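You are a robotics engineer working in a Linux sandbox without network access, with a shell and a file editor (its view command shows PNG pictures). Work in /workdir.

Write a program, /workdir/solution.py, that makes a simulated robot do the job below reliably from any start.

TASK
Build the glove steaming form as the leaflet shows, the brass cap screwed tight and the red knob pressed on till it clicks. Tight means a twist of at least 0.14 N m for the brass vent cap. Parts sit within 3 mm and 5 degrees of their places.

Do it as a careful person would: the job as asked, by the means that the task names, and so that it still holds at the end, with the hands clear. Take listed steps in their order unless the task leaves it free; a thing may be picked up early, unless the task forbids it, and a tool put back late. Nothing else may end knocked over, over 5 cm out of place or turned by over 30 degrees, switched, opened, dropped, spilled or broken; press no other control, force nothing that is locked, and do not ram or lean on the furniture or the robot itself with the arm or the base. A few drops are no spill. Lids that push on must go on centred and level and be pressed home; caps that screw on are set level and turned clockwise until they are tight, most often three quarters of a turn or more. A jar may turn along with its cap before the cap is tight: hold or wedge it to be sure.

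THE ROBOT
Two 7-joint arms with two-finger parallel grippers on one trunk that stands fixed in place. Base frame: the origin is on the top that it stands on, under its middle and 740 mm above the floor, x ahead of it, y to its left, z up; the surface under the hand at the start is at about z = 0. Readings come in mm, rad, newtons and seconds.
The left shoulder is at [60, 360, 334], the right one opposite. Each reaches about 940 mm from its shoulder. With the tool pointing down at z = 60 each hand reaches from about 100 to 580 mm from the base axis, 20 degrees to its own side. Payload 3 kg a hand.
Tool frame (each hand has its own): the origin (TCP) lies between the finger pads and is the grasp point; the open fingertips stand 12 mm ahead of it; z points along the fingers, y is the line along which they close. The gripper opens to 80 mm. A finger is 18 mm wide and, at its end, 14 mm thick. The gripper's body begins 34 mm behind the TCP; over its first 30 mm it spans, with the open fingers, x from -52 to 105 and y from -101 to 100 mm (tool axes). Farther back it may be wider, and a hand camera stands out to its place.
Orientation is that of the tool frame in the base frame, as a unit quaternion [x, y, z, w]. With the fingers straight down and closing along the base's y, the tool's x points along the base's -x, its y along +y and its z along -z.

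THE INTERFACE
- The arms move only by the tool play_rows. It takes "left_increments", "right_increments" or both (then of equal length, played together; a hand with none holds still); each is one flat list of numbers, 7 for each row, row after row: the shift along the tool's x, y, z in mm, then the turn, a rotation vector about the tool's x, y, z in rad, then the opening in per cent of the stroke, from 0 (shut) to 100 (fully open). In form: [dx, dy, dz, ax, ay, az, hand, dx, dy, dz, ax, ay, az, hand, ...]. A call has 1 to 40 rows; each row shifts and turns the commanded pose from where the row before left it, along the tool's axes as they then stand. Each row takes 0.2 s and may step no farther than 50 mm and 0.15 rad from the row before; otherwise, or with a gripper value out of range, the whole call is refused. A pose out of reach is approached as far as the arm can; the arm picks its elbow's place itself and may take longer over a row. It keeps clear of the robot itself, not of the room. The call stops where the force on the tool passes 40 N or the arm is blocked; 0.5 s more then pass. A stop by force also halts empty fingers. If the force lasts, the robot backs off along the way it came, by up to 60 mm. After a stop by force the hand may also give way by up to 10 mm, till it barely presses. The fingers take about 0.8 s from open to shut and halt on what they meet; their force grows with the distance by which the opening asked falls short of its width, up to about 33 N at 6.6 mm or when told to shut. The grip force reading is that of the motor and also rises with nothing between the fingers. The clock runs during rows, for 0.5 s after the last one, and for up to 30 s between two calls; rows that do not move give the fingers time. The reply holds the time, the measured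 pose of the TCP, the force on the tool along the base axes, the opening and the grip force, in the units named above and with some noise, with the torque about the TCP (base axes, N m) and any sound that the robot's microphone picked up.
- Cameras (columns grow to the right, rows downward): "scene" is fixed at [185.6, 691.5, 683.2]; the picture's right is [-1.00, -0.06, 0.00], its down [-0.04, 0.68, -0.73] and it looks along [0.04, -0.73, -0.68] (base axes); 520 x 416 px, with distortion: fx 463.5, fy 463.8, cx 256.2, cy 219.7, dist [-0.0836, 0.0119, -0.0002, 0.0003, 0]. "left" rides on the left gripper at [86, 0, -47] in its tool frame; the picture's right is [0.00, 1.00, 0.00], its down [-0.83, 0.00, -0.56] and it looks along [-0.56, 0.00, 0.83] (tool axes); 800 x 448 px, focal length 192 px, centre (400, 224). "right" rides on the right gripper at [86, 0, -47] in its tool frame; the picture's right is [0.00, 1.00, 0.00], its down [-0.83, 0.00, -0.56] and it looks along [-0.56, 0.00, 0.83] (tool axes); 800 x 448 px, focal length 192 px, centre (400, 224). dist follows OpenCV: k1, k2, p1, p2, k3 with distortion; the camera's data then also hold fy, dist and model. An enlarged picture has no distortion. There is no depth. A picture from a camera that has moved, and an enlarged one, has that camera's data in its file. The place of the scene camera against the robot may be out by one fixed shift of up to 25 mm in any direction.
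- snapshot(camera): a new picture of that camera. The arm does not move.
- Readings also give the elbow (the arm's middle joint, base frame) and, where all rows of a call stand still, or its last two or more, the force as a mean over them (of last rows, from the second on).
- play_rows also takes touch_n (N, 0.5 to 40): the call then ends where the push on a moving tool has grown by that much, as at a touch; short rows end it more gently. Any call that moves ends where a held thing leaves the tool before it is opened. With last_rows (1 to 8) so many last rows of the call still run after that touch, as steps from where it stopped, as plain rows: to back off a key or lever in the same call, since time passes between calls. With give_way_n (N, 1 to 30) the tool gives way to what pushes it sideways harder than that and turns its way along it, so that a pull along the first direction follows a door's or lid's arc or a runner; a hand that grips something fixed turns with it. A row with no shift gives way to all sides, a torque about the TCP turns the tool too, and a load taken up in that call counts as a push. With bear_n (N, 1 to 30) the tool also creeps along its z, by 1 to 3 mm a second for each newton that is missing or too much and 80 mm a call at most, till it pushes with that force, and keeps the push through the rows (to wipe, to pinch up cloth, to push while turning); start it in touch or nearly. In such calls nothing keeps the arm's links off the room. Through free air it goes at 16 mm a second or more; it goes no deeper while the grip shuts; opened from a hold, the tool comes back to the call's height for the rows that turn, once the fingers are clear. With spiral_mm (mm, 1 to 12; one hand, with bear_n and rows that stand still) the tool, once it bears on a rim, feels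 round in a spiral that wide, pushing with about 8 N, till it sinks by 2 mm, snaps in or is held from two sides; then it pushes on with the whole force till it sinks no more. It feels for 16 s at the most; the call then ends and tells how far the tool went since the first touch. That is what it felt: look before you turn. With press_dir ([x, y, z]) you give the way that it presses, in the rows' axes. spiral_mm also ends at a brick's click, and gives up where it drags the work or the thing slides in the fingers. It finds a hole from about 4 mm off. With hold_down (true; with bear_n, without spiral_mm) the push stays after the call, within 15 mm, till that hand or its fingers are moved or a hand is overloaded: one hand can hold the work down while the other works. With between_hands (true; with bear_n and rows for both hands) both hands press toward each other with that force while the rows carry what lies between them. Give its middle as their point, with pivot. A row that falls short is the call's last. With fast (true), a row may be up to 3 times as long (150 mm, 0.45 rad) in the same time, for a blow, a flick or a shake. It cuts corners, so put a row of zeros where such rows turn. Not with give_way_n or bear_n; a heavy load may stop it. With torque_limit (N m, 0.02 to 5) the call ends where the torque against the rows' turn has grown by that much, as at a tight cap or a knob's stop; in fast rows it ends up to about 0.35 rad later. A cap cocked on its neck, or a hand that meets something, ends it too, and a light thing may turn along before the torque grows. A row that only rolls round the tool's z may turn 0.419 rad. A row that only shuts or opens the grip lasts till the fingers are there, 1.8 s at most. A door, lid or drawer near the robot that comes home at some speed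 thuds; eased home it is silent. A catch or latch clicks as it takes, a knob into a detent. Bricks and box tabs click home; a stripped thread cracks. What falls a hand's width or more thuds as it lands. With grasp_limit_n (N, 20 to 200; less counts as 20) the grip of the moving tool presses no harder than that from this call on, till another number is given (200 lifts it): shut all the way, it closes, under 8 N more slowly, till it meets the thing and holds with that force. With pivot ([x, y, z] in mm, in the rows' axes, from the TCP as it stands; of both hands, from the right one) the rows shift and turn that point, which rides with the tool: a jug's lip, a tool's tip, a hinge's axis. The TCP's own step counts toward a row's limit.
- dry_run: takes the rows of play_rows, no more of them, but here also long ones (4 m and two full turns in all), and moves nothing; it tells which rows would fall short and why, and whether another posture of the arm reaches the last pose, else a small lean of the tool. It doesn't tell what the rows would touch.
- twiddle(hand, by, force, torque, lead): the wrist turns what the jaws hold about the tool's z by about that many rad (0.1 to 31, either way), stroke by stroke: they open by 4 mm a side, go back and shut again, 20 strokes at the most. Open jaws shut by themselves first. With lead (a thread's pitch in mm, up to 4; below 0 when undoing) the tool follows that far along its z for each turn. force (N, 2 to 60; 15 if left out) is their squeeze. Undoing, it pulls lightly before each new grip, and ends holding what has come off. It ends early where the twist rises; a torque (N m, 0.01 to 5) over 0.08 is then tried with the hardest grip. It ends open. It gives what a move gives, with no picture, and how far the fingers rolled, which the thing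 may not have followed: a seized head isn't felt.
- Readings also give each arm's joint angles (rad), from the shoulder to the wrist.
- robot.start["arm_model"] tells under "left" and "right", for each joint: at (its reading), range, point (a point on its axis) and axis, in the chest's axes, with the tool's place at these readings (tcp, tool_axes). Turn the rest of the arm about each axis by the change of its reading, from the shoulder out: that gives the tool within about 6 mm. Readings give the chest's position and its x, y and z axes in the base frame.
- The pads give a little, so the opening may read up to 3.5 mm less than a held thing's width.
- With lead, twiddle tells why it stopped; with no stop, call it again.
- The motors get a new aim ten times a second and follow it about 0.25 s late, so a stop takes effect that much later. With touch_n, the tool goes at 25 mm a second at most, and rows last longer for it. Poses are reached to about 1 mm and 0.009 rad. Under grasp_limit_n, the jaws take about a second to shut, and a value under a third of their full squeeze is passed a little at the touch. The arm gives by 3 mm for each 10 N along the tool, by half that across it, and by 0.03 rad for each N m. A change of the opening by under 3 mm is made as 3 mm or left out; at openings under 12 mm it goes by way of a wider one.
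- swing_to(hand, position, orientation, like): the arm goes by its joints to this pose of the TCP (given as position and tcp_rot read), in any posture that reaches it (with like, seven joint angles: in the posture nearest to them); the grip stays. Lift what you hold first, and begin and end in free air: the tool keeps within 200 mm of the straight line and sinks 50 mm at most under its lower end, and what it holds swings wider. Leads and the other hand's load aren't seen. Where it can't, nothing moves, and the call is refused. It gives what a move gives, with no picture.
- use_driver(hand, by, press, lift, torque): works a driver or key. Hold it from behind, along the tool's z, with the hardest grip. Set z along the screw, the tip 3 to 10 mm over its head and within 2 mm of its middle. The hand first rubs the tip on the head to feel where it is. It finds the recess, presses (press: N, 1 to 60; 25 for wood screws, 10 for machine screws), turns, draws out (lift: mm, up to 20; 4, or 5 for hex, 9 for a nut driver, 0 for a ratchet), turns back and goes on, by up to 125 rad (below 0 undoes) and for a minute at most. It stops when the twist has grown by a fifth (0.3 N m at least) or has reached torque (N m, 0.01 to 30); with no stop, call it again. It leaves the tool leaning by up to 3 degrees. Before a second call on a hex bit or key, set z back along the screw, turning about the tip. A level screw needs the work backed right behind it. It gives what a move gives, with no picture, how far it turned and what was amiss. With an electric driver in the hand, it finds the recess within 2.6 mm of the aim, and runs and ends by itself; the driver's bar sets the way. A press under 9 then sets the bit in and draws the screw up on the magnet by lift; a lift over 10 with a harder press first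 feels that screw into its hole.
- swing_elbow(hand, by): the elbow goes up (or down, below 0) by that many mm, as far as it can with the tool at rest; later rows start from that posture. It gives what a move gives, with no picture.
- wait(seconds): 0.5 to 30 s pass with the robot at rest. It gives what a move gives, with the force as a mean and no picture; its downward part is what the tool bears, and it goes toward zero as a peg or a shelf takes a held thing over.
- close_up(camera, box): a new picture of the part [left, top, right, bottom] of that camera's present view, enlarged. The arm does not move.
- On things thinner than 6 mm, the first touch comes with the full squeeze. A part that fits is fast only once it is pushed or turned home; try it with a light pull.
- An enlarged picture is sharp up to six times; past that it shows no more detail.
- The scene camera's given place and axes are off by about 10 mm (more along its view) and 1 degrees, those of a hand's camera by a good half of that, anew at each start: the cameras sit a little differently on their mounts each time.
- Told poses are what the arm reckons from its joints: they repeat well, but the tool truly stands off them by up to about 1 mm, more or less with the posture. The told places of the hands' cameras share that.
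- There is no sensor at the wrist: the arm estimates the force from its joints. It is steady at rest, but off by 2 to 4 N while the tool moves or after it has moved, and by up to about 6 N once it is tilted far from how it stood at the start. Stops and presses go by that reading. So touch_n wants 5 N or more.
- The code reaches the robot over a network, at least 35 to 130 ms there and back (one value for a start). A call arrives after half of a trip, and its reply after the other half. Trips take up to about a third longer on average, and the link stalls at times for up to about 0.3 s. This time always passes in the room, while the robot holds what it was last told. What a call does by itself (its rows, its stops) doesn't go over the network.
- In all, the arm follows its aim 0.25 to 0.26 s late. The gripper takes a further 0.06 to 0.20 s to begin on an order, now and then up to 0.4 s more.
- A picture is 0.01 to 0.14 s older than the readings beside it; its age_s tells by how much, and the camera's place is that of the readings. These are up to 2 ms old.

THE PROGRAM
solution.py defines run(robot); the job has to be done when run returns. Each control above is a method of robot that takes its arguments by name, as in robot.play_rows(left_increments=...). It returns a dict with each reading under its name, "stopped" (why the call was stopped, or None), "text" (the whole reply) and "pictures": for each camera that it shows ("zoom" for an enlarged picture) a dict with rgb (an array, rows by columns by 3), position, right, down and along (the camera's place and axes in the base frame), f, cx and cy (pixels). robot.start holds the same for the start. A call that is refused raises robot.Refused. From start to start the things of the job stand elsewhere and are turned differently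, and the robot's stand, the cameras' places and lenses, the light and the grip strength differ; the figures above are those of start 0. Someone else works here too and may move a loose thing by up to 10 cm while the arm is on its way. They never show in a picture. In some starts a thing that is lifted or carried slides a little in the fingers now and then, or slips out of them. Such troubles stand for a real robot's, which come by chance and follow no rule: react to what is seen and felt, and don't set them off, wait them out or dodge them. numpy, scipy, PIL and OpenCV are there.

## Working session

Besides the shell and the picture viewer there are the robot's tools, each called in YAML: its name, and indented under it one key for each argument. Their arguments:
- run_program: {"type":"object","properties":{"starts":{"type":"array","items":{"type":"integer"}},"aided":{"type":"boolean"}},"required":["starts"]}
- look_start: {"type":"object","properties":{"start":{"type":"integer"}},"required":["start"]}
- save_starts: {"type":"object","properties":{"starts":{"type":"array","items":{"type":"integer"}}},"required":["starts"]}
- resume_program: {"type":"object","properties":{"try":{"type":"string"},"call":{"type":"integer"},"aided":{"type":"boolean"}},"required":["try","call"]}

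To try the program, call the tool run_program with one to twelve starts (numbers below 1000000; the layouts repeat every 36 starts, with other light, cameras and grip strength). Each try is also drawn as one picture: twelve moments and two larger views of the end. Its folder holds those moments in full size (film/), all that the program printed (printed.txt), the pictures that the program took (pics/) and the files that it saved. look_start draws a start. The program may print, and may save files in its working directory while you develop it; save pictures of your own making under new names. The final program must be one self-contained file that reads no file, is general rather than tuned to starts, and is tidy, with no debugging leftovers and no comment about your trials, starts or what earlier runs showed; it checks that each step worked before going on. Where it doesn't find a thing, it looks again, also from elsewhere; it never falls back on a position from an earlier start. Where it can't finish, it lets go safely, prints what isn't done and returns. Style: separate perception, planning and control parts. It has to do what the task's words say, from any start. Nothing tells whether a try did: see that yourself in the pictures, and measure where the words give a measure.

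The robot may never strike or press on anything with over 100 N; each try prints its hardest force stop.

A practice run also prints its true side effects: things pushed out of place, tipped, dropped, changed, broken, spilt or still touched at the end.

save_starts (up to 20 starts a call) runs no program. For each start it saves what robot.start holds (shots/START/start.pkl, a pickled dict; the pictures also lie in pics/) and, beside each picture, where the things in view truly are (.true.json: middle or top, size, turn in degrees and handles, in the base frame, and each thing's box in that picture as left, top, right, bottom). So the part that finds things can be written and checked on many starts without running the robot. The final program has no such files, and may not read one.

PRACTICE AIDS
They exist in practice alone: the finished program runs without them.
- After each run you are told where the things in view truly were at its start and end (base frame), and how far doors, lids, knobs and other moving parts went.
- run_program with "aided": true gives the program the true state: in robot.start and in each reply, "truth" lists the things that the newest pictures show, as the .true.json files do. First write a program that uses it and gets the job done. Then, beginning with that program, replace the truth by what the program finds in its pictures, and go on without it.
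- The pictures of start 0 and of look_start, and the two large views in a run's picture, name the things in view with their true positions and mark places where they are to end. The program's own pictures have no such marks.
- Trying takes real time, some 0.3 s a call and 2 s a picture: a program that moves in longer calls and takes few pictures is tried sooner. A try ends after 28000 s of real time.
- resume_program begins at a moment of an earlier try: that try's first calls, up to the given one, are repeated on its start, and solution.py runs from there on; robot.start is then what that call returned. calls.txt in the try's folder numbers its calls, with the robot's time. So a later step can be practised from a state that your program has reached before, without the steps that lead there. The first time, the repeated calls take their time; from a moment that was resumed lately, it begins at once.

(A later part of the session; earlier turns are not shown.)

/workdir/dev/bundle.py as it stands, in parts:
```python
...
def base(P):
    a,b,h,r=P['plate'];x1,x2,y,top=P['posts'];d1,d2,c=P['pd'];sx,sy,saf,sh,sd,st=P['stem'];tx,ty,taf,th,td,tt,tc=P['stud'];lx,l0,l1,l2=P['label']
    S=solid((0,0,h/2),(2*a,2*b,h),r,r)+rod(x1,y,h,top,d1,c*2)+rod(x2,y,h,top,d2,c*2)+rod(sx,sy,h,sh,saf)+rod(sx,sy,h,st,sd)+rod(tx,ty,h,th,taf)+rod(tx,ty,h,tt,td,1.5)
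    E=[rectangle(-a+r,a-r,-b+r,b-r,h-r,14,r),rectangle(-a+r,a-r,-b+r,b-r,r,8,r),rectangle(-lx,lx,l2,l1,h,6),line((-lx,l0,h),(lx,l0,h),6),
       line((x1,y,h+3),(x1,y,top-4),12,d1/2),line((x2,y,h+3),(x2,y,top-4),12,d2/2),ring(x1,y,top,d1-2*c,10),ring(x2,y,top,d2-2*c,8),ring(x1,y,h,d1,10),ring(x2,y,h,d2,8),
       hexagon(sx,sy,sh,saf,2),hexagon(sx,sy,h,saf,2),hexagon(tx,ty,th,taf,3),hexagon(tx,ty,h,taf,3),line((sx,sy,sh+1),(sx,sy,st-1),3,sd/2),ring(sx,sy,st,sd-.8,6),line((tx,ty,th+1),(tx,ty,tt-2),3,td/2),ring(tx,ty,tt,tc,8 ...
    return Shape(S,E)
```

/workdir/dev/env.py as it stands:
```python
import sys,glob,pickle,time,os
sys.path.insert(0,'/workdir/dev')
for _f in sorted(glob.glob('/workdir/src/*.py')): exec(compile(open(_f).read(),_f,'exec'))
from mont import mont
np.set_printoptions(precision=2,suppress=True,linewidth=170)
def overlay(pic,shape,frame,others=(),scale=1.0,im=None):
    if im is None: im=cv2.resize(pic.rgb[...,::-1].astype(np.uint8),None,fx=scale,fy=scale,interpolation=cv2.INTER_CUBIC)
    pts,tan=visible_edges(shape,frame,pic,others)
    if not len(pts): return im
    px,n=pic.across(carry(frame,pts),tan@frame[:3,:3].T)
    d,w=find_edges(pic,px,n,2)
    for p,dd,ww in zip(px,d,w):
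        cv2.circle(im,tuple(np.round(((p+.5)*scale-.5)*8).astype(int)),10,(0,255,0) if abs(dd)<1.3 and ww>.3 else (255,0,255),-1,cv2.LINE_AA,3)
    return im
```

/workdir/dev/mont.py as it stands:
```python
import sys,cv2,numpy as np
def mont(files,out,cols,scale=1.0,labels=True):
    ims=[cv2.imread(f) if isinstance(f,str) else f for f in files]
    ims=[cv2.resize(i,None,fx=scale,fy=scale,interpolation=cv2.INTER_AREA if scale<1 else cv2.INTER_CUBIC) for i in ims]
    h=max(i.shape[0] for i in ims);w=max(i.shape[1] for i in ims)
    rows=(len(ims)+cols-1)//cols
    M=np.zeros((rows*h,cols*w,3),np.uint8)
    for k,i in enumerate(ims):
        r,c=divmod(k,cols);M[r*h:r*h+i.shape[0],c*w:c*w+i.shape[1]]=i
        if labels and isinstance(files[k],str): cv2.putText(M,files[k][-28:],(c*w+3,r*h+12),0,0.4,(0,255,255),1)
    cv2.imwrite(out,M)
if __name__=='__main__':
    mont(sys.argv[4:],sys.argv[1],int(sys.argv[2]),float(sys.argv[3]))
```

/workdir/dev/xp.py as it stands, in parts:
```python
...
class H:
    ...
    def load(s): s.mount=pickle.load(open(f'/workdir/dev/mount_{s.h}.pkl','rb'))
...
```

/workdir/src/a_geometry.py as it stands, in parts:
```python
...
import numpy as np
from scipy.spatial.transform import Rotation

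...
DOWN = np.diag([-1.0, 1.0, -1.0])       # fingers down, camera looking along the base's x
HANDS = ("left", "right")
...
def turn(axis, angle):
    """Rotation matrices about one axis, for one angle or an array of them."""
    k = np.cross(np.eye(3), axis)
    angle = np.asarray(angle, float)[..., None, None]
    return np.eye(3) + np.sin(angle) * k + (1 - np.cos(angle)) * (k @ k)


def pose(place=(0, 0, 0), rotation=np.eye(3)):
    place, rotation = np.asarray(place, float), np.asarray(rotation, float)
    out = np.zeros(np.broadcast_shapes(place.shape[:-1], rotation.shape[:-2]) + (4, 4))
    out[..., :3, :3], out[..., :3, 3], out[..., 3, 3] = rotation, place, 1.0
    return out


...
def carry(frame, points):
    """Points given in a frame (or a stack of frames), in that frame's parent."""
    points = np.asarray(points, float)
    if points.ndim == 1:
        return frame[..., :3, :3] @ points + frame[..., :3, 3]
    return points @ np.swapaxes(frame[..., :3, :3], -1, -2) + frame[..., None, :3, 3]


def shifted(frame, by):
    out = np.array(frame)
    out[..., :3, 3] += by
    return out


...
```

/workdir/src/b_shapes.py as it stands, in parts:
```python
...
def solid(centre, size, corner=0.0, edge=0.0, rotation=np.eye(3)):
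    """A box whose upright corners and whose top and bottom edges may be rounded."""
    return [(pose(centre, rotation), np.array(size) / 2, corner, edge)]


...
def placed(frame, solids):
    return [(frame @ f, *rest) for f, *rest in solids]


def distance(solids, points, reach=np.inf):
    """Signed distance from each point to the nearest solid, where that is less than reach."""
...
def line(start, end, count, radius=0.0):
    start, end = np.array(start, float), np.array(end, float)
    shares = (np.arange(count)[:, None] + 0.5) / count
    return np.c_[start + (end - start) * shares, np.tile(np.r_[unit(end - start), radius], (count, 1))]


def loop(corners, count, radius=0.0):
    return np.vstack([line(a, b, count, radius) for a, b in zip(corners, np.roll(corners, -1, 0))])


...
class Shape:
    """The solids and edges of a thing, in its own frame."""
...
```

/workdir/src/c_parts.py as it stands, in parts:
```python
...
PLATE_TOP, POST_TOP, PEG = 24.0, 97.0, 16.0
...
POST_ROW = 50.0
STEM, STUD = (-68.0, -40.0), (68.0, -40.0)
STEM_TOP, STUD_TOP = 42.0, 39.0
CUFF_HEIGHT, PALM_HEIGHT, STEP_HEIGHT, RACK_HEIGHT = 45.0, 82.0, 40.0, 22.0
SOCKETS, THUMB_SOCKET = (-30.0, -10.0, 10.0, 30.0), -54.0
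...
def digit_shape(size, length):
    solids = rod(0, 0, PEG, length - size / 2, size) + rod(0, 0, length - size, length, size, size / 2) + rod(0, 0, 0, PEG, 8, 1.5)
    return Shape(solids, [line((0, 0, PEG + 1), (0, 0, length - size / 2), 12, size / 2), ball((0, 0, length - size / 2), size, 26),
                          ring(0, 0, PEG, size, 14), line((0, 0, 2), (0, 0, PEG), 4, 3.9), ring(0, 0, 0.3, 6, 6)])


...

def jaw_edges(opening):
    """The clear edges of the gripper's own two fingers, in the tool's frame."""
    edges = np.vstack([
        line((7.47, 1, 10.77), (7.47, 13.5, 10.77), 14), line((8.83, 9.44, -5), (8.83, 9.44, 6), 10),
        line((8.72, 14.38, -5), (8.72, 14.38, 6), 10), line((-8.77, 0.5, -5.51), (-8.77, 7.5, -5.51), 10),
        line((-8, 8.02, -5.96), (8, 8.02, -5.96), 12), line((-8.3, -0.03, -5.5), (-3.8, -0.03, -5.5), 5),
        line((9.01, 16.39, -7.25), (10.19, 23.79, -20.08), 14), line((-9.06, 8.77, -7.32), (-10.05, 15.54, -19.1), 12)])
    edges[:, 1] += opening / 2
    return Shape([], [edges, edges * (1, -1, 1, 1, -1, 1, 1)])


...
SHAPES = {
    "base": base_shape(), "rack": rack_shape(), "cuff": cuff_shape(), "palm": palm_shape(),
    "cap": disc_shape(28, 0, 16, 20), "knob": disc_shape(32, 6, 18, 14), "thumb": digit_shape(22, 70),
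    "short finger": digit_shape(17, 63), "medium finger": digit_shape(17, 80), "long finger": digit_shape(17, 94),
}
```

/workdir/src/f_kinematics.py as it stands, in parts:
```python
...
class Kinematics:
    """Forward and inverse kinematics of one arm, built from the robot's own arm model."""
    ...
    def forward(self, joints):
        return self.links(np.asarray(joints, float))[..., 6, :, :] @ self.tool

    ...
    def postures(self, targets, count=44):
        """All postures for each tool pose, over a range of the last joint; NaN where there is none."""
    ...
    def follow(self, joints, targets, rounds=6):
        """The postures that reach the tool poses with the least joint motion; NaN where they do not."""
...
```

```bash
cd /workdir; python3 - <<'E'
s=open('src/c_parts.py').read()
s=s.replace('''def jaw_edges(opening):''','''def leaflet_shape():
    solids = []
    for side in (-1, 1):
        solids += solid((0, side * 45, 131), (420, 6, 280), rotation=turn(X, side * np.arctan2(96.5, 265)))
    return Shape(solids, [loop([(-210, -96.5, 0), (210, -96.5, 0), (210, 0, 265), (-210, 0, 265)], 24)])


def jaw_edges(opening):''')
s=s.replace('''"long finger": digit_shape(17, 94),
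}
''','''"long finger": digit_shape(17, 94),
    "leaflet": leaflet_shape(),
}
DIGITS = {"thumb": (22.0, 70.0), "short finger": (17.0, 63.0), "medium finger": (17.0, 80.0), "long finger": (17.0, 94.0)}
PALM_FOOT = PLATE_TOP + CUFF_HEIGHT
FINGER_FOOT = PALM_FOOT + PALM_HEIGHT - PEG

# The leaflet's steps: the kind of part, its place on the base, and how far above that it first meets the work.
STEPS = [
    ("cap", (*STUD, 30.0), STUD_TOP - 30.0),
    ("knob", (*STEM, 32.0), STEM_TOP - 32.0),
    ("cuff", (0.0, POST_ROW, PLATE_TOP), POST_TOP - PLATE_TOP),
    ("palm", (0.0, POST_ROW, PALM_FOOT), POST_TOP - PALM_FOOT),
    ("thumb", (THUMB_SOCKET, POST_ROW, PALM_FOOT + STEP_HEIGHT - PEG), PEG),
    ("short finger", (SOCKETS[3], POST_ROW, FINGER_FOOT), PEG),
    ("medium finger", (SOCKETS[2], POST_ROW, FINGER_FOOT), PEG),
    ("medium finger", (SOCKETS[0], POST_ROW, FINGER_FOOT), PEG),
    ("long finger", (SOCKETS[1], POST_ROW, FINGER_FOOT), PEG),
]


class Thing:
    """A thing on the table, or a part on the base."""

    def __init__(self, kind, frame):
        self.kind, self.frame, self.shape = kind, frame, SHAPES[kind]

    @property
    def solids(self):
        return placed(self.frame, self.shape.solids)

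    @property
    def middle(self):
        points = self.shape.edges[:, :3]
        return carry(self.frame, (points.min(0) + points.max(0)) / 2)

    @property
    def round(self):
        return self.kind in DIGITS or self.kind in ("cap", "knob")

    @property
    def upright(self):
        return self.frame[2, 2] > 0.95
''')
open('src/c_parts.py','w').write(s)
E
cat > src/g_room.py <<'E'


# =============================================================================
# Planning: clearance and ways for one arm
# =============================================================================

# The table, its far rim, the camera pole and the feet of the two arms.
FIXTURES = (solid((0, 0, -500), (4000, 4000, 1000)) + solid((1200, 0, 250), (1000, 4000, 500))
            + rod(0, 0, 0, 45, 110) + solid((-5, 0, 60), (90, 60, 50), 15) + solid((-16, 0, 92), (188, 54, 16), 6)
            + solid((-98, 0, 477), (64, 64, 800), 32, rotation=turn(Y, -0.22)))
ARM_FEET = [part for y in (-360, 360) for part in
            rod(60, y, 0, 140, 156) + rod(60, y, 0, 390, 124) + solid((0, y, 12), (180, 220, 24), 15)]
ARM_KEEP_OUT = [part for y in (-360, 360) for part in rod(60, y, 0, 390, 202)]

# Spheres (x, y, z, radius) that cover the gripper's body and camera, in the tool's frame.
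BODY_SPHERES = np.array(
    [(x, y, -41, 7) for x in (-13, 13) for y in np.linspace(-94, 94, 15)]
    + [(0, y, -56, 22) for y in np.linspace(-80, 80, 9)] + [(0, y, -80, 31) for y in np.linspace(-70, 70, 7)]
    + [(x, y, -93, 12) for x in (-14, 14) for y in (-89, 89)]
    + [(x, y, z, 8) for x in (-44, -32) for y in (-8, 8) for z in (-53, -73)]
    + [(91.7, y, -65.3, 17) for y in (-4, 4)] + [(70, 0, -78, 14), (52, 0, -86, 14), (35, 0, -94, 14)]
    + [(0, 0, -128, 45)] + [(-k, side * k, -130, 26) for k in (30, 50) for side in (-1, 1)], float)
JAW_SPHERES = np.array([(x, y, z, 4.5) for x in (-4.3, 4.3) for y in (4.5, 10) for z in (-1.5, 7.5)]
                       + [(x * side, y, z, r) for side in (-1, 1) for x, y, z, r in
                          ((4.5, 14.5, -10, 5.5), (5, 19.5, -18.5, 5.5), (4, 19.5, -28, 7))])
NO_LOAD = np.zeros((0, 4))
FAR = 40.0          # a clearance beyond which more does not count


def jaw_spheres(opening):
    spheres = JAW_SPHERES + (0, opening / 2, 0, 0)
    return np.vstack([spheres, spheres * (1, -1, 1, 1)])


def load_spheres(shape, frame):
    """Spheres that outline a part held at a pose in the tool's frame."""
    edges = shape.edges[::max(1, len(shape.edges) // 30)]
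    return np.c_[carry(frame, edges[:, :3]), edges[:, 6] + 1]


def arm_solids(arm, joints):
    """An arm with its gripper, as something to keep clear of."""
    links = arm.links(joints)
    tool = links[6] @ arm.tool
    solids = [part for centre, radius in zip(arm.spheres(links)[4:], ARM_SPHERES[4:, 4])
              for part in solid(centre, [2 * radius] * 3, radius, radius)]
    return solids + placed(tool, solid((0, 0, -70), (110, 204, 160), 20) + solid((70, 0, -75), (80, 30, 56)))


def gap(solids, centres, radii):
    if not len(radii):
        return np.full(centres.shape[:-2], FAR)
    return np.minimum((distance(solids, centres, FAR + radii.max()) - radii).min(-1), FAR)


def crowding(clearance, wanted):
    """A cost that rises as a clearance shrinks, and is infinite once it is gone."""
    with np.errstate(invalid="ignore"):
        return np.where(clearance > 0, np.clip(1 - clearance / wanted, 0, 1) ** 2, np.inf)


class Room:
    """The free space of one arm among the given solids."""

    def __init__(self, arm, solids):
        self.arm, self.solids = arm, FIXTURES + solids

    def jaw_gap(self, tools, opening, load=NO_LOAD, more=()):
        spheres = np.vstack([jaw_spheres(opening), load])
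        return gap(self.solids + ARM_FEET + list(more), carry(tools, spheres[:, :3]), spheres[:, 3])

    def body_gap(self, tools, more=()):
        centres = carry(tools, BODY_SPHERES[:, :3])
        return gap(self.solids + ARM_FEET + ARM_KEEP_OUT + list(more), centres, BODY_SPHERES[:, 3])

    def arm_gap(self, joints):
        """Clearance of the arm's links from the room, and of its far end from its own upper arm."""
        links = self.arm.links(joints)
        centres, radii = self.arm.spheres(links), ARM_SPHERES[:, 4]
        outer = np.r_[4:len(radii)]
        room = np.minimum(gap(self.solids, centres[..., outer, :], radii[outer]),
                          gap(ARM_FEET, centres[..., 15:, :], radii[15:]))
        large = BODY_SPHERES[BODY_SPHERES[:, 3] > 15]
        far = np.concatenate([centres[..., -6:, :], carry(links[..., 6, :, :] @ self.arm.tool, large[:, :3])], -2)
        apart = np.linalg.norm(far[..., :, None, :] - centres[..., None, :9, :], axis=-1)
        own = (apart - np.r_[radii[-6:], large[:, 3]][:, None] - radii[:9]).min((-1, -2))
        return np.minimum(room, own)

    def strain(self, joints):
        """A cost for postures near a joint's end, stretched out or twisted."""
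        slack = np.minimum(joints - self.arm.limits[:, 0], self.arm.limits[:, 1] - joints)
        cost = (3 * crowding(slack - 0.08, 0.45).sum(-1) + 3 * crowding(joints[..., 3] - 0.6, 0.4)
                + 0.15 * (np.abs(joints[..., 2]) + np.abs(joints[..., 4])))
        return np.nan_to_num(cost, nan=np.inf, posinf=np.inf)

    def reach(self, tools, moves=(), near=None):
        """For each tool pose the cost of its best posture and that posture, such that the arm can
        go on from there through the moves (each a stack of tool poses, one for each of the first)."""
        joints = self.arm.postures(tools)
        cost = self.strain(joints)
        if near is not None:
            cost += 0.04 * np.nan_to_num(np.abs(joints - near).sum(-1))
        cost[cost > np.sort(cost, 1)[:, [29]]] = np.inf
        able = np.isfinite(cost)
        cost[able] += 2 * crowding(self.arm_gap(joints[able]) - 8, 30)
        order = np.argsort(cost, 1)[:, :5]
        joints, cost = np.take_along_axis(joints, order[..., None], 1), np.take_along_axis(cost, order, 1)
        rows, columns = np.nonzero(np.isfinite(cost))
        moved, worst = joints[rows, columns], np.zeros(len(rows))
        for targets in moves if len(rows) else ():
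            before, moved = moved, self.arm.follow(moved, targets[rows])
            lost = ~(np.abs(moved - before).max(1) < 1.2)
            moved[lost] = before[lost]
            worst = np.maximum(worst, self.strain(moved) + 2 * crowding(self.arm_gap(moved) - 8, 30))
            worst[lost] = np.inf
        cost[rows, columns] = np.maximum(cost[rows, columns], worst) + 0.1 * cost[rows, columns]
        best = cost.argmin(1)
        return cost.min(1), joints[np.arange(len(tools)), best]

    def swing_gap(self, joints, opening, load):
        tools = self.arm.forward(joints)
        return np.minimum(np.minimum(self.jaw_gap(tools, opening, load), self.body_gap(tools)), self.arm_gap(joints))

    def route(self, start, goal, opening, load=NO_LOAD):
        """Postures that lead from one posture to another, clear of everything; None if there are none."""
        ends = np.array([start, goal])
        random = np.random.default_rng(0)
        raised = [self.arm.follow(ends, shifted(self.arm.forward(ends), (0, 0, rise)), 10) for rise in (50, 110, 190, 280)]
        stops = np.vstack([ends] + raised + [(a + b) / 2 for a, b in raised])
        known = {}
        for scatter in (0.0, 0.3, 0.6, 1.0):
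            if scatter:
                pairs = stops[random.integers(len(stops), size=(2, 60))]
                stops = np.vstack([stops, pairs.mean(0) + random.normal(0, scatter, (60, 7))])
            stops = stops[(self.arm.slack(stops) > 0.05) | (np.arange(len(stops)) < 2)]
            gaps = self.swing_gap(stops, opening, load)
            keep = (gaps > min(gaps[:2].min(), 20)) | (np.arange(len(stops)) < max(2, len(known) and count))
            stops, gaps, count = stops[keep], gaps[keep], keep.sum()
            lengths = np.linalg.norm((stops[:, None] - stops) * (1, 1, 0.8, 0.8, 0.5, 0.5, 0.3), axis=2) + 0.3
            while True:
                for (a, b), clear in known.items():
                    if not clear:
                        lengths[a, b] = lengths[b, a] = np.inf
                before = dijkstra(lengths, indices=1, return_predecessors=True)[1]
                if before[0] < 0 or len(known) > 100 + 300 * scatter:
                    break
                way = [0]
                while way[-1] != 1:
                    way.append(before[way[-1]])
                for a, b in zip(way, way[1:]):
                    if (a, b) not in known:
                        known[a, b] = self._clear(stops[a], stops[b], gaps[a], gaps[b], opening, load)
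                    if not known[a, b]:
                        break
                else:
                    return [q for a, b in zip(way, way[1:]) for q in self._split(stops[a], stops[b])]
        return None

    def _clear(self, first, last, first_gap, last_gap, opening, load):
        """Whether the arm keeps its distance all along a swing; near the ends it need only not get closer."""
        travel = np.abs(last - first) @ (500, 500, 350, 400, 200, 220, 100) / 1.6
        shares = np.linspace(0, 1, int(travel / 18) + 3)[1:-1]
        wanted = np.minimum(22, np.minimum(first_gap - 1.5 + 0.08 * travel * shares, last_gap - 1.5 + 0.08 * travel * (1 - shares)))
        joints = first + shares[:, None] * (last - first)
        return all(np.all(self.swing_gap(joints[part], opening, load) > wanted[part])
                   for part in (np.s_[::5], np.s_[:]))

    def _split(self, first, last):
        """A swing, halved until each piece keeps near its straight line."""
        shares = np.linspace(0, 1, 9)[:, None]
        places = self.arm.forward(first + shares * (last - first))[:, :3, 3]
        bow = np.linalg.norm(places - places[0] - shares * (places[-1] - places[0]), axis=1).max()
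        if bow < 110 and places[:, 2].min() > places[[0, -1], 2].min() - 25:
            return [last]
        return self._split(first, (first + last) / 2) + self._split((first + last) / 2, last)
E
sed -i 's/^from scipy.spatial.transform import Rotation/from scipy.sparse.csgraph import dijkstra\nfrom scipy.spatial.transform import Rotation/' src/a_geometry.py
cat > src/h_grasps.py <<'E'


# =============================================================================
# Planning: grips, and where to take and to set a part
# =============================================================================

PAD_MIDDLE = 3.0            # how far the middle of the pads lies ahead of the TCP
HOVER = 60.0                # the height above a grip from which the hand goes straight down
SPINS = np.radians(np.arange(0, 360, 15))
STROKE = np.radians(100)    # how far the wrist turns the cap at a time


class Grip:
    """A way to hold a part: the tool's pose in the part's frame, the width held and how awkward it is."""

    def __init__(self, tool, width, cost=0.0):
        self.tool, self.width, self.cost = tool, width, cost

    @property
    def opening(self):
        return min(self.width + 18, 80)


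def grips_for(kind):
    """All grips for a kind of part, the best first. A tilt above zero has the camera on top."""
    def grip(point, width, tilt, spin=0, cost=0.0):
        tool = pose(point, turn(Z, np.radians(spin)) @ turn(Y, np.radians(tilt)) @ DOWN) @ pose((0, 0, -PAD_MIDDLE))
        return Grip(tool, width, cost + (abs(tilt) / 45 + 0.6) * (tilt != 0) + 0.2 * (tilt < 0))

    tilts = (0, 15, -15, 30, -30, 45, -45, 60, -60)
    if kind in DIGITS:
        size, length = DIGITS[kind]
        grips = [grip((0, 0, length - depth), size, tilt, cost=cost) for depth, cost in ((26, 0), (18, 0.4))
                 for tilt in tilts + (52, -52, 75, -75, 90, -90)]
    elif kind in ("cap", "knob"):
        size, low = (28, 11.5) if kind == "cap" else (32, 12.5)
        grips = [grip((0, 0, low + rise), size, tilt, cost=rise / 3) for rise in (0, 2.5, 5, 8)
                 for tilt in tilts + (37, -37, 53) if rise < 3 or abs(tilt) > 20]
    elif kind == "cuff":
        grips = [grip((0, 0, 40.5), 32, tilt, spin) for tilt in tilts for spin in (0, 180)]
        grips += [grip((0, 0, 40.5), 64, tilt, spin, 2.5) for tilt in tilts for spin in (90, 270)]
    else:
        grips = [grip((x, 0, 66), 24, tilt, spin, cost) for x, cost in ((-4, 0), (-22, 1), (16, 1))
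                 for tilt in tilts for spin in (0, 180)]
    return sorted(grips, key=lambda each: each.cost)


def spun(thing, frame):
    """The poses that a part may have at a place: a round one may be turned at will."""
    return frame @ pose(rotation=turn(Z, SPINS)) if thing.round else frame[None]


class Station:
    """Where a hand takes or sets a part: the tool's pose, the part's pose and the posture above them."""

    def __init__(self, cost=np.inf, tool=None, part=None, rise=0.0, joints=None):
        self.cost, self.tool, self.part, self.rise, self.joints = cost, tool, part, rise, joints


def best_station(room, thing, frames, grip, opening, rise, near=None, stroke=0.0):
    """The best of the part's poses at which the hand can come down by the rise, open, shut and go up again."""
    tools, cost = frames @ grip.tool, np.zeros(len(frames))
    own = placed(frames[0], thing.shape.solids)
    turns = [tools @ pose(rotation=turn(Z, angle)) for angle in np.linspace(0, stroke, 6)[1:] if stroke]
    lifts = [shifted(tools, (0, 0, height)) for height in np.linspace(0, rise, int(rise / 18) + 2)]
    for each in lifts + turns:
        able = np.isfinite(cost)
        jaws = np.minimum(room.jaw_gap(each[able], opening), room.jaw_gap(each[able], grip.width) + 1)
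        body = room.body_gap(each[able], own)
        cost[able] = np.maximum(cost[able], 1.5 * crowding(jaws - 0.7, 5) + 3 * crowding(body - 1.5, 10))
    able = np.flatnonzero(np.isfinite(cost))
    if not len(able):
        return Station()
    moves = [each[able] for each in [lifts[len(lifts) // 2], tools] + turns[2::2]]
    strain, joints = room.reach(lifts[-1][able], moves, near)
    best = np.argmin(cost[able] + strain)
    return Station(cost[able][best] + strain[best], tools[able][best], frames[able][best], rise, joints[best])


def pick_station(room, thing, grip, near=None):
    return best_station(room, thing, spun(thing, thing.frame), grip, grip.opening, HOVER, near)


def place_station(room, thing, grip, goal, near=None):
    screwed = thing.kind == "cap" and goal.final
    if screwed and grip.tool[2, 2] > -0.995:
        return Station()
    stations = [best_station(room, thing, spun(thing, frame), grip, min(grip.width + 12, 80), goal.travel + 35, near,
                             STROKE * screwed) for frame in goal.frames]
    return min(stations, key=lambda station: station.cost)


class Goal:
    """Where a part is to go: its possible poses, how deep it slides in, and whether that is its place on the form."""

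    def __init__(self, frames, travel, final):
        self.frames, self.travel, self.final = frames, travel, final


class Transfer:
    """One hand's plan to take a part and set it at a goal."""

    def __init__(self, cost=np.inf, hand=None, grip=None, pick=None, place=None, goal=None):
        self.cost, self.hand, self.grip, self.pick, self.place, self.goal = cost, hand, grip, pick, place, goal


def plan_transfer(rooms, thing, goal, handicap, limit=np.inf):
    """The cheapest transfer by either hand that costs less than the limit."""
    best = Transfer(limit)
    for grip in grips_for(thing.kind):
        for hand in sorted(rooms, key=handicap.get):
            cost = grip.cost + handicap[hand]
            if cost + 0.3 >= best.cost:
                continue
            pick = pick_station(rooms[hand], thing, grip)
            if cost + pick.cost < best.cost:
                place = place_station(rooms[hand], thing, grip, goal, pick.joints)
                if cost + pick.cost + place.cost < best.cost:
                    best = Transfer(cost + pick.cost + place.cost, hand, grip, pick, place, goal)
    return best
E
cat > dev/truth.py <<'E'
KIND={'glove form base':'base','cuff block':'cuff','palm plate':'palm','valve knob':'knob','brass vent cap':'cap','thick thumb':'thumb','finger rack':'rack'}
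def from_truth(T):
    things=[];clutter=[]
    for t in T:
        k=KIND.get(t['name'],t['name']);F=pose([*t['centre'][:2],t['foot_top_z'][0]],turn(Z,np.radians(t['yaw'])))
        if k not in SHAPES: clutter+=solid(t['centre'],t['size'],rotation=F[:3,:3]);continue
        if k=='palm': F=F@pose([13,0,0])
        if t['tilt']>80: F=F@pose([0,0,t['size'][0]/2],turn(Z,1.5*np.pi)@turn(Y,np.pi/2))@pose([0,0,-t['size'][2]/2])
        things.append(Thing(k,F))
    return things,clutter
E
cat > dev/t_plan.py <<'E'
exec(open('/workdir/dev/env.py').read());exec(open('/workdir/dev/truth.py').read())
from lay import things as lay
for s in map(int,sys.argv[1:]):
    st=pickle.load(open(f'shots/{s}/start.pkl','rb'));K={h:Kinematics(st,h) for h in HANDS}
    T,cl=from_truth(lay(s));base=[t for t in T if t.kind=='base'][0];done=[];out=f'{s:2d}';t0=time.time()
    for kind,seat,travel in STEPS:
        c=[t for t in T if t.kind==kind and t not in done]
        if not c: out+=f' {kind[:3]}:-';continue
        th=c[0];sol=cl+[x for t in T if t is not th for x in t.solids]
        goal=Goal([base.frame@pose(seat)],travel,True)
        P=plan_transfer({h:Room(K[h],sol) for h in HANDS},th,goal,{'left':0,'right':0})
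        out+=f' {kind[:3]}:'+(f'{P.hand[0].upper()}{np.degrees(np.arcsin(np.clip(P.grip.tool[2,0],-1,1))):.0f}/{P.cost:.1f}' if P.hand else 'XXXX')
        th.frame=goal.frames[0];done.append(th)
    print(out,f'{time.time()-t0:.0f}s',flush=True)
E
export OMP_NUM_THREADS=1 OPENBLAS_NUM_THREADS=1; python3 dev/t_plan.py $(seq 0 17) > /tmp/a.txt 2>&1 & python3 dev/t_plan.py $(seq 18 35) >/tmp/b.txt 2>&1; wait; cat /tmp/a.txt /tmp/b.txt
```

```text
 0 cap:XXXX kno:L30/3.9 cuf:R0/2.6 pal:R30/2.1 thu:R75/5.0 sho:R15/1.2 med:L30/1.6 med:L0/0.2 lon:L0/0.3 10s
 1 cap:- kno:R0/0.4 cuf:R30/5.5 pal:R-15/1.7 thu:L75/4.4 sho:R15/1.1 med:R30/1.5 med:- lon:- 3s
 2 cap:R0/0.9 kno:L0/1.5 cuf:R0/2.0 pal:R0/0.5 thu:L90/3.8 sho:R0/0.2 med:R30/2.2 med:L45/2.0 lon:R30/1.5 6s
 3 cap:L0/3.7 kno:- cuf:R45/4.8 pal:R0/0.3 thu:R-90/8.4 sho:L-15/1.4 med:L0/0.4 med:L0/0.2 lon:L0/0.3 3s
 4 cap:XXXX kno:R0/0.4 cuf:R-15/3.9 pal:R0/0.4 thu:L90/5.8 sho:L0/1.0 med:R0/0.9 med:R0/0.2 lon:R0/0.1 2s
 5 cap:R0/1.3 kno:L45/3.9 cuf:R0/1.8 pal:R0/0.2 thu:XXXX sho:L0/1.3 med:L30/1.5 med:R0/1.4 lon:R0/0.3 4s
 6 cap:R0/4.6 kno:L15/1.8 cuf:R0/4.0 pal:L0/0.7 thu:R-90/4.1 sho:L0/0.3 med:L0/0.4 med:L0/0.2 lon:L0/0.9 4s
 7 cap:L0/3.7 kno:R37/2.7 cuf:R45/5.7 pal:R0/0.5 thu:XXXX sho:R0/0.3 med:R0/0.6 med:R0/0.3 lon:R0/0.2 5s
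 8 cap:R0/3.7 kno:L-30/3.0 cuf:R15/5.9 pal:R0/0.6 thu:L90/6.0 sho:R0/1.0 med:L45/2.8 med:L30/2.1 lon:L45/2.2 8s
 9 cap:L0/2.5 kno:R30/2.6 cuf:L15/8.3 pal:R0/1.4 thu:XXXX sho:L30/3.1 med:R15/1.4 med:R30/1.7 lon:R45/1.8 6s
10 cap:R0/2.6 kno:L0/0.5 cuf:R30/4.9 pal:R0/1.6 thu:XXXX sho:L0/0.3 med:L0/0.2 med:L0/0.1 lon:L0/0.5 3s
11 cap:L0/2.5 kno:L-15/2.0 cuf:R0/1.8 pal:R0/0.3 thu:XXXX sho:L0/0.5 med:L0/0.7 med:L0/1.0 lon:L0/0.8 2s
12 cap:R0/3.8 kno:L0/1.5 cuf:R45/4.4 pal:R0/1.3 thu:R-90/6.1 sho:L30/1.7 med:L30/1.7 med:R15/1.2 lon:R0/0.4 6s
13 cap:XXXX kno:L0/0.4 cuf:R0/1.9 pal:R0/0.5 thu:XXXX sho:L0/0.5 med:L0/0.6 med:L0/0.2 lon:L0/0.2 2s
14 cap:L0/1.2 kno:R0/1.8 cuf:R15/4.5 pal:R0/1.0 thu:XXXX sho:L0/0.1 med:L15/1.3 med:L0/0.1 lon:L0/1.0 2s
15 cap:XXXX kno:R37/6.2 cuf:R45/4.7 pal:L0/1.4 thu:XXXX sho:R30/1.7 med:R45/1.8 med:L0/1.0 lon:L0/0.4 5s
16 cap:L0/1.9 kno:L-15/2.2 cuf:R45/5.7 pal:R0/0.4 thu:L-90/4.1 sho:L60/2.9 med:L0/1.1 med:L0/0.6 lon:L0/0.8 3s
17 cap:L0/4.4 kno:L0/0.3 cuf:L-15/7.3 pal:XXXX thu:R75/7.7 sho:- med:L-30/1.9 med:L-30/1.9 lon:XXXX 7s
18 cap:R0/5.4 kno:L0/1.1 cuf:R0/4.9 pal:R0/1.0 thu:R75/8.4 sho:L0/0.2 med:L15/1.4 med:L0/0.5 lon:L0/0.2 4s
19 cap:L0/2.8 kno:R0/1.1 cuf:R-15/4.5 pal:R0/0.1 thu:XXXX sho:L30/1.4 med:R30/1.6 med:R0/1.4 lon:R0/0.6 7s
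20 cap:L0/3.5 kno:L0/0.5 cuf:R-15/6.5 pal:R0/0.8 thu:L75/5.2 sho:L15/1.6 med:L0/1.2 med:L0/0.5 lon:L0/0.9 5s
21 cap:XXXX kno:R0/0.4 cuf:XXXX pal:R0/0.7 thu:L90/5.6 sho:L0/0.4 med:L0/0.5 med:L0/0.8 lon:L0/0.7 4s
22 cap:L0/4.3 kno:R0/1.1 cuf:L45/9.6 pal:R0/1.0 thu:L90/3.7 sho:R0/1.1 med:L45/3.2 med:L45/1.9 lon:R45/2.2 7s
23 cap:L0/1.8 kno:L-15/2.2 cuf:R0/1.9 pal:R0/0.3 thu:XXXX sho:L-15/1.5 med:L0/0.2 med:L0/0.2 lon:L0/0.3 2s
24 cap:- kno:L0/1.2 cuf:R45/4.4 pal:R0/0.4 thu:XXXX sho:L0/0.2 med:L15/1.2 med:L0/0.2 lon:L0/0.1 2s
25 cap:L0/1.9 kno:R0/0.8 cuf:R30/4.9 pal:R0/0.3 thu:XXXX sho:R0/0.3 med:L0/0.2 med:L0/0.2 lon:L0/0.3 3s
26 cap:XXXX kno:L0/0.4 cuf:R0/5.3 pal:R0/1.4 thu:XXXX sho:L-30/1.6 med:L15/1.4 med:L0/0.9 lon:L0/1.1 6s
27 cap:R0/0.9 kno:L0/1.5 cuf:R0/4.2 pal:R-15/3.0 thu:L90/4.5 sho:R45/1.9 med:R45/2.6 med:R30/1.7 lon:R0/0.8 9s
28 cap:L0/0.9 kno:L0/0.8 cuf:R0/2.2 pal:R0/0.8 thu:XXXX sho:L15/1.6 med:L0/1.7 med:L0/1.7 lon:R30/1.6 5s
29 cap:XXXX kno:L0/0.4 cuf:L0/2.0 pal:L0/1.2 thu:L75/4.0 sho:L0/0.6 med:R30/1.7 med:L0/0.7 lon:L0/0.2 4s
30 cap:L0/1.1 kno:L0/1.0 cuf:R0/1.9 pal:R0/0.3 thu:XXXX sho:- med:L30/1.7 med:L30/1.8 lon:R45/2.0 3s
31 cap:- kno:L0/0.4 cuf:R0/2.4 pal:R0/0.2 thu:XXXX sho:L0/0.1 med:L0/0.2 med:L0/0.4 lon:L-15/1.5 2s
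32 cap:XXXX kno:R0/0.7 cuf:R0/1.7 pal:R0/0.3 thu:XXXX sho:L15/1.1 med:L0/0.2 med:L0/0.2 lon:L0/0.5 3s
33 cap:XXXX kno:L37/2.9 cuf:R45/5.4 pal:R0/0.4 thu:XXXX sho:R0/0.1 med:L0/1.3 med:L0/1.1 lon:L0/1.2 4s
34 cap:R0/5.0 kno:L45/2.7 cuf:R0/2.3 pal:R0/0.2 thu:R75/7.2 sho:L-15/1.4 med:L0/0.5 med:L0/1.1 lon:L0/0.8 4s
35 cap:L0/3.2 kno:L0/1.3 cuf:R0/4.5 pal:R0/0.1 thu:XXXX sho:R0/0.4 med:L0/1.0 med:L0/1.4 lon:L0/1.1 3s
```

```bash
cd /workdir; python3 - <<'E'
s=open('src/h_grasps.py').read()
s=s.replace('''        grips = [grip((0, 0, length - depth), size, tilt, cost=cost) for depth, cost in ((26, 0), (18, 0.4))
                 for tilt in tilts + (52, -52, 75, -75, 90, -90)]''','''        grips = [grip((2.5 * np.sign(tilt) * (abs(tilt) < 90), 0, length - depth), size, tilt, cost=cost)
                 for depth, cost in ((26, 0), (18, 0.4)) for tilt in tilts + (52, -52, 75, -75, 90, -90)]''')
open('src/h_grasps.py','w').write(s)
E
cat > dev/t_plan2.py <<'E'
exec(open('/workdir/dev/env.py').read());exec(open('/workdir/dev/truth.py').read())
from lay import things as lay
want=sys.argv[1]
for s in map(int,sys.argv[2:]):
    st=pickle.load(open(f'shots/{s}/start.pkl','rb'));K={h:Kinematics(st,h) for h in HANDS}
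    T,cl=from_truth(lay(s));base=[t for t in T if t.kind=='base'][0];done=[]
    for kind,seat,travel in STEPS:
        c=[t for t in T if t.kind==kind and t not in done]
        if not c: continue
        th=c[0];sol=cl+[x for t in T if t is not th for x in t.solids]
        goal=Goal([base.frame@pose(seat)],travel,True)
        if kind==want:
          for h in HANDS:
            R=Room(K[h],sol);o=[]
            for g in grips_for(kind):
                a,b=pick_station(R,th,g).cost,place_station(R,th,g,goal).cost
                if min(a,b)<9 and (want!='thumb' or a<9 or abs(g.tool[2,0])>.6): o.append(f'{np.degrees(np.arcsin(np.clip(g.tool[2,0],-1,1))):.0f}:{a:.1f},{b:.1f}'.replace('inf','-'))
            print(s,h,' '.join(o[:14]))
          break
        th.frame=goal.frames[0];done.append(th)
E
export OMP_NUM_THREADS=1 OPENBLAS_NUM_THREADS=1; python3 dev/t_plan2.py cap 0 4 13 15 21 26 29 32 33 > /tmp/a.txt 2>&1 & python3 dev/t_plan2.py thumb 5 7 11 19 23 35 >/tmp/b.txt 2>&1; wait; cat /tmp/a.txt /tmp/b.txt
```

```text
0 left 0:-,1.5 0:-,1.5
0 right 0:-,4.0 0:-,3.9
4 left 0:-,1.3 0:-,1.3 -30:1.9,- 45:3.9,- 53:4.3,- -30:0.4,- 45:2.8,- 53:1.9,- -30:0.1,- 45:2.4,- 53:0.8,- -30:0.1,- 45:2.4,- -37:2.9,-
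4 right 0:-,0.1 0:-,0.1 45:6.9,- 53:5.8,- 45:5.9,- 53:3.5,- 45:5.5,- 53:2.3,- 45:5.6,- 53:1.8,-
13 left 0:-,0.2 0:-,0.2 -30:3.9,- -30:2.9,- -30:2.5,- -30:2.5,- -37:4.0,-
13 right 0:-,0.1 0:-,0.1
15 left 0:-,0.2 0:-,0.2
15 right 0:-,2.0 0:-,2.0
21 left 0:0.6,- 0:0.0,- 15:1.0,- -15:1.0,- 30:1.4,- 37:1.4,- -30:1.8,- 45:1.5,- 15:0.2,- 53:4.3,- -15:0.2,- 30:0.3,- 37:0.3,- -30:0.4,-
21 right 0:0.6,- 0:0.0,- 15:1.1,- -15:1.1,- 30:1.4,- 37:1.4,- -30:1.8,- 45:1.5,- 15:0.2,- 53:4.1,- -15:0.2,- 30:0.3,- 37:0.4,- -30:0.4,-
26 left 0:0.6,- 0:0.1,- 15:1.1,- -15:1.2,- 30:1.5,- 37:1.6,- -30:4.2,- 45:1.8,- 15:0.2,- 53:4.8,- -15:0.3,- 30:0.5,- 37:0.5,- -30:2.9,-
26 right 0:0.6,- 0:0.0,- 15:1.1,- -15:1.1,- 30:1.5,- 37:1.6,- -30:2.3,- 45:1.8,- 15:0.3,- 53:5.2,- -15:0.2,- 30:0.5,- 37:0.5,- -30:0.9,-
29 left 0:-,1.0 0:-,1.0 -30:1.9,- 45:3.7,- 53:5.2,- -30:0.5,- 45:2.6,- 53:2.7,- -30:0.1,- 45:2.3,- 53:1.3,- -30:0.1,- 45:2.3,- -37:2.9,-
29 right 0:-,0.3 0:-,0.3 45:7.1,- 53:6.1,- 45:6.0,- 53:3.7,- 45:5.7,- 53:2.5,- 45:5.7,- 53:1.9,-
32 left 0:0.6,- 0:0.0,- 15:1.2,- -15:1.4,- 15:0.3,- -15:0.4,- 30:1.8,- -30:1.8,-
32 right 0:1.3,- 0:0.7,- 15:1.6,- -15:1.8,- 15:0.4,- -15:1.1,- 30:1.7,- -30:1.8,-
33 left 0:-,4.8 0:-,5.1 -30:3.2,- 53:4.4,- -30:2.2,- 53:2.0,- -30:1.8,- 53:1.5,- -30:1.5,- -37:2.9,- 53:1.5,-
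33 right 0:-,2.4 0:-,1.6 53:7.0,- 53:4.5,- 53:3.7,- 53:3.6,-
5 left 45:-,5.7 52:-,6.3 -45:-,5.7 60:-,5.8 -52:-,6.3 45:-,5.7 -60:-,5.8 52:-,6.4 -45:-,5.8 75:-,5.1 60:-,6.2 -52:-,6.5 -75:-,5.1 -60:-,6.2
5 right 
7 left 45:-,3.0 52:-,2.9 -45:-,3.1 60:-,2.9 -52:-,2.9 45:-,3.3 -60:-,2.9 52:-,3.1 -45:-,3.3 75:-,3.4 60:-,3.1 -52:-,3.1 -75:-,3.3 -60:-,3.1
7 right 45:-,0.1 52:-,0.1 -45:-,0.2 60:-,0.1 -52:-,0.2 45:-,0.1 -60:-,0.2 52:-,0.1 -45:-,0.2 75:-,1.1 60:-,0.1 -52:-,0.2 -75:-,1.7 -60:-,0.2
11 left 45:-,1.4 52:-,3.4 -45:-,3.5 60:-,3.7 45:-,1.3 52:-,3.1 -45:-,3.4 60:-,3.5 -75:-,7.3 75:-,6.0 -75:-,7.2
11 right 45:-,0.6 52:-,0.8 -45:-,2.9 60:-,1.9 45:-,0.7 52:-,0.8 -45:-,2.9 60:-,1.8 -52:-,4.7
19 left 45:-,4.1 52:-,5.5 -45:1.2,5.2 60:0.9,- -52:0.9,6.2 45:-,4.0 -60:0.9,- 52:-,5.4 -45:1.2,5.3 75:0.3,- 60:1.0,- -52:0.9,6.2 -75:0.4,- -60:1.5,-
19 right 45:-,0.4 52:-,1.3 -45:0.7,- 60:0.8,2.8 -52:0.7,- 45:-,0.4 -60:0.6,- 52:-,1.1 -45:0.7,4.5 75:0.4,- 60:1.1,2.7 -52:0.7,- -75:0.4,- -60:0.6,-
23 left 45:-,1.8 -45:-,1.8 45:-,1.8 -45:-,1.8
23 right 45:-,1.4 -45:-,1.4 45:-,1.4 -45:-,1.4 -75:1.4,- 90:2.2,- -90:2.2,- -75:1.0,- 90:1.9,- -90:2.0,-
35 left 45:-,2.9 52:-,3.8 -45:-,2.9 60:-,3.6 -52:-,4.1 45:-,3.1 52:-,3.8 -45:-,3.1 60:-,3.6 -52:-,4.2
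35 right 45:-,0.2 52:-,0.4 -45:-,3.7 60:-,0.3 45:-,0.3 52:-,0.4 -45:-,3.0 75:-,0.6 60:-,0.3 90:-,4.0 75:-,1.1 90:-,2.0
```

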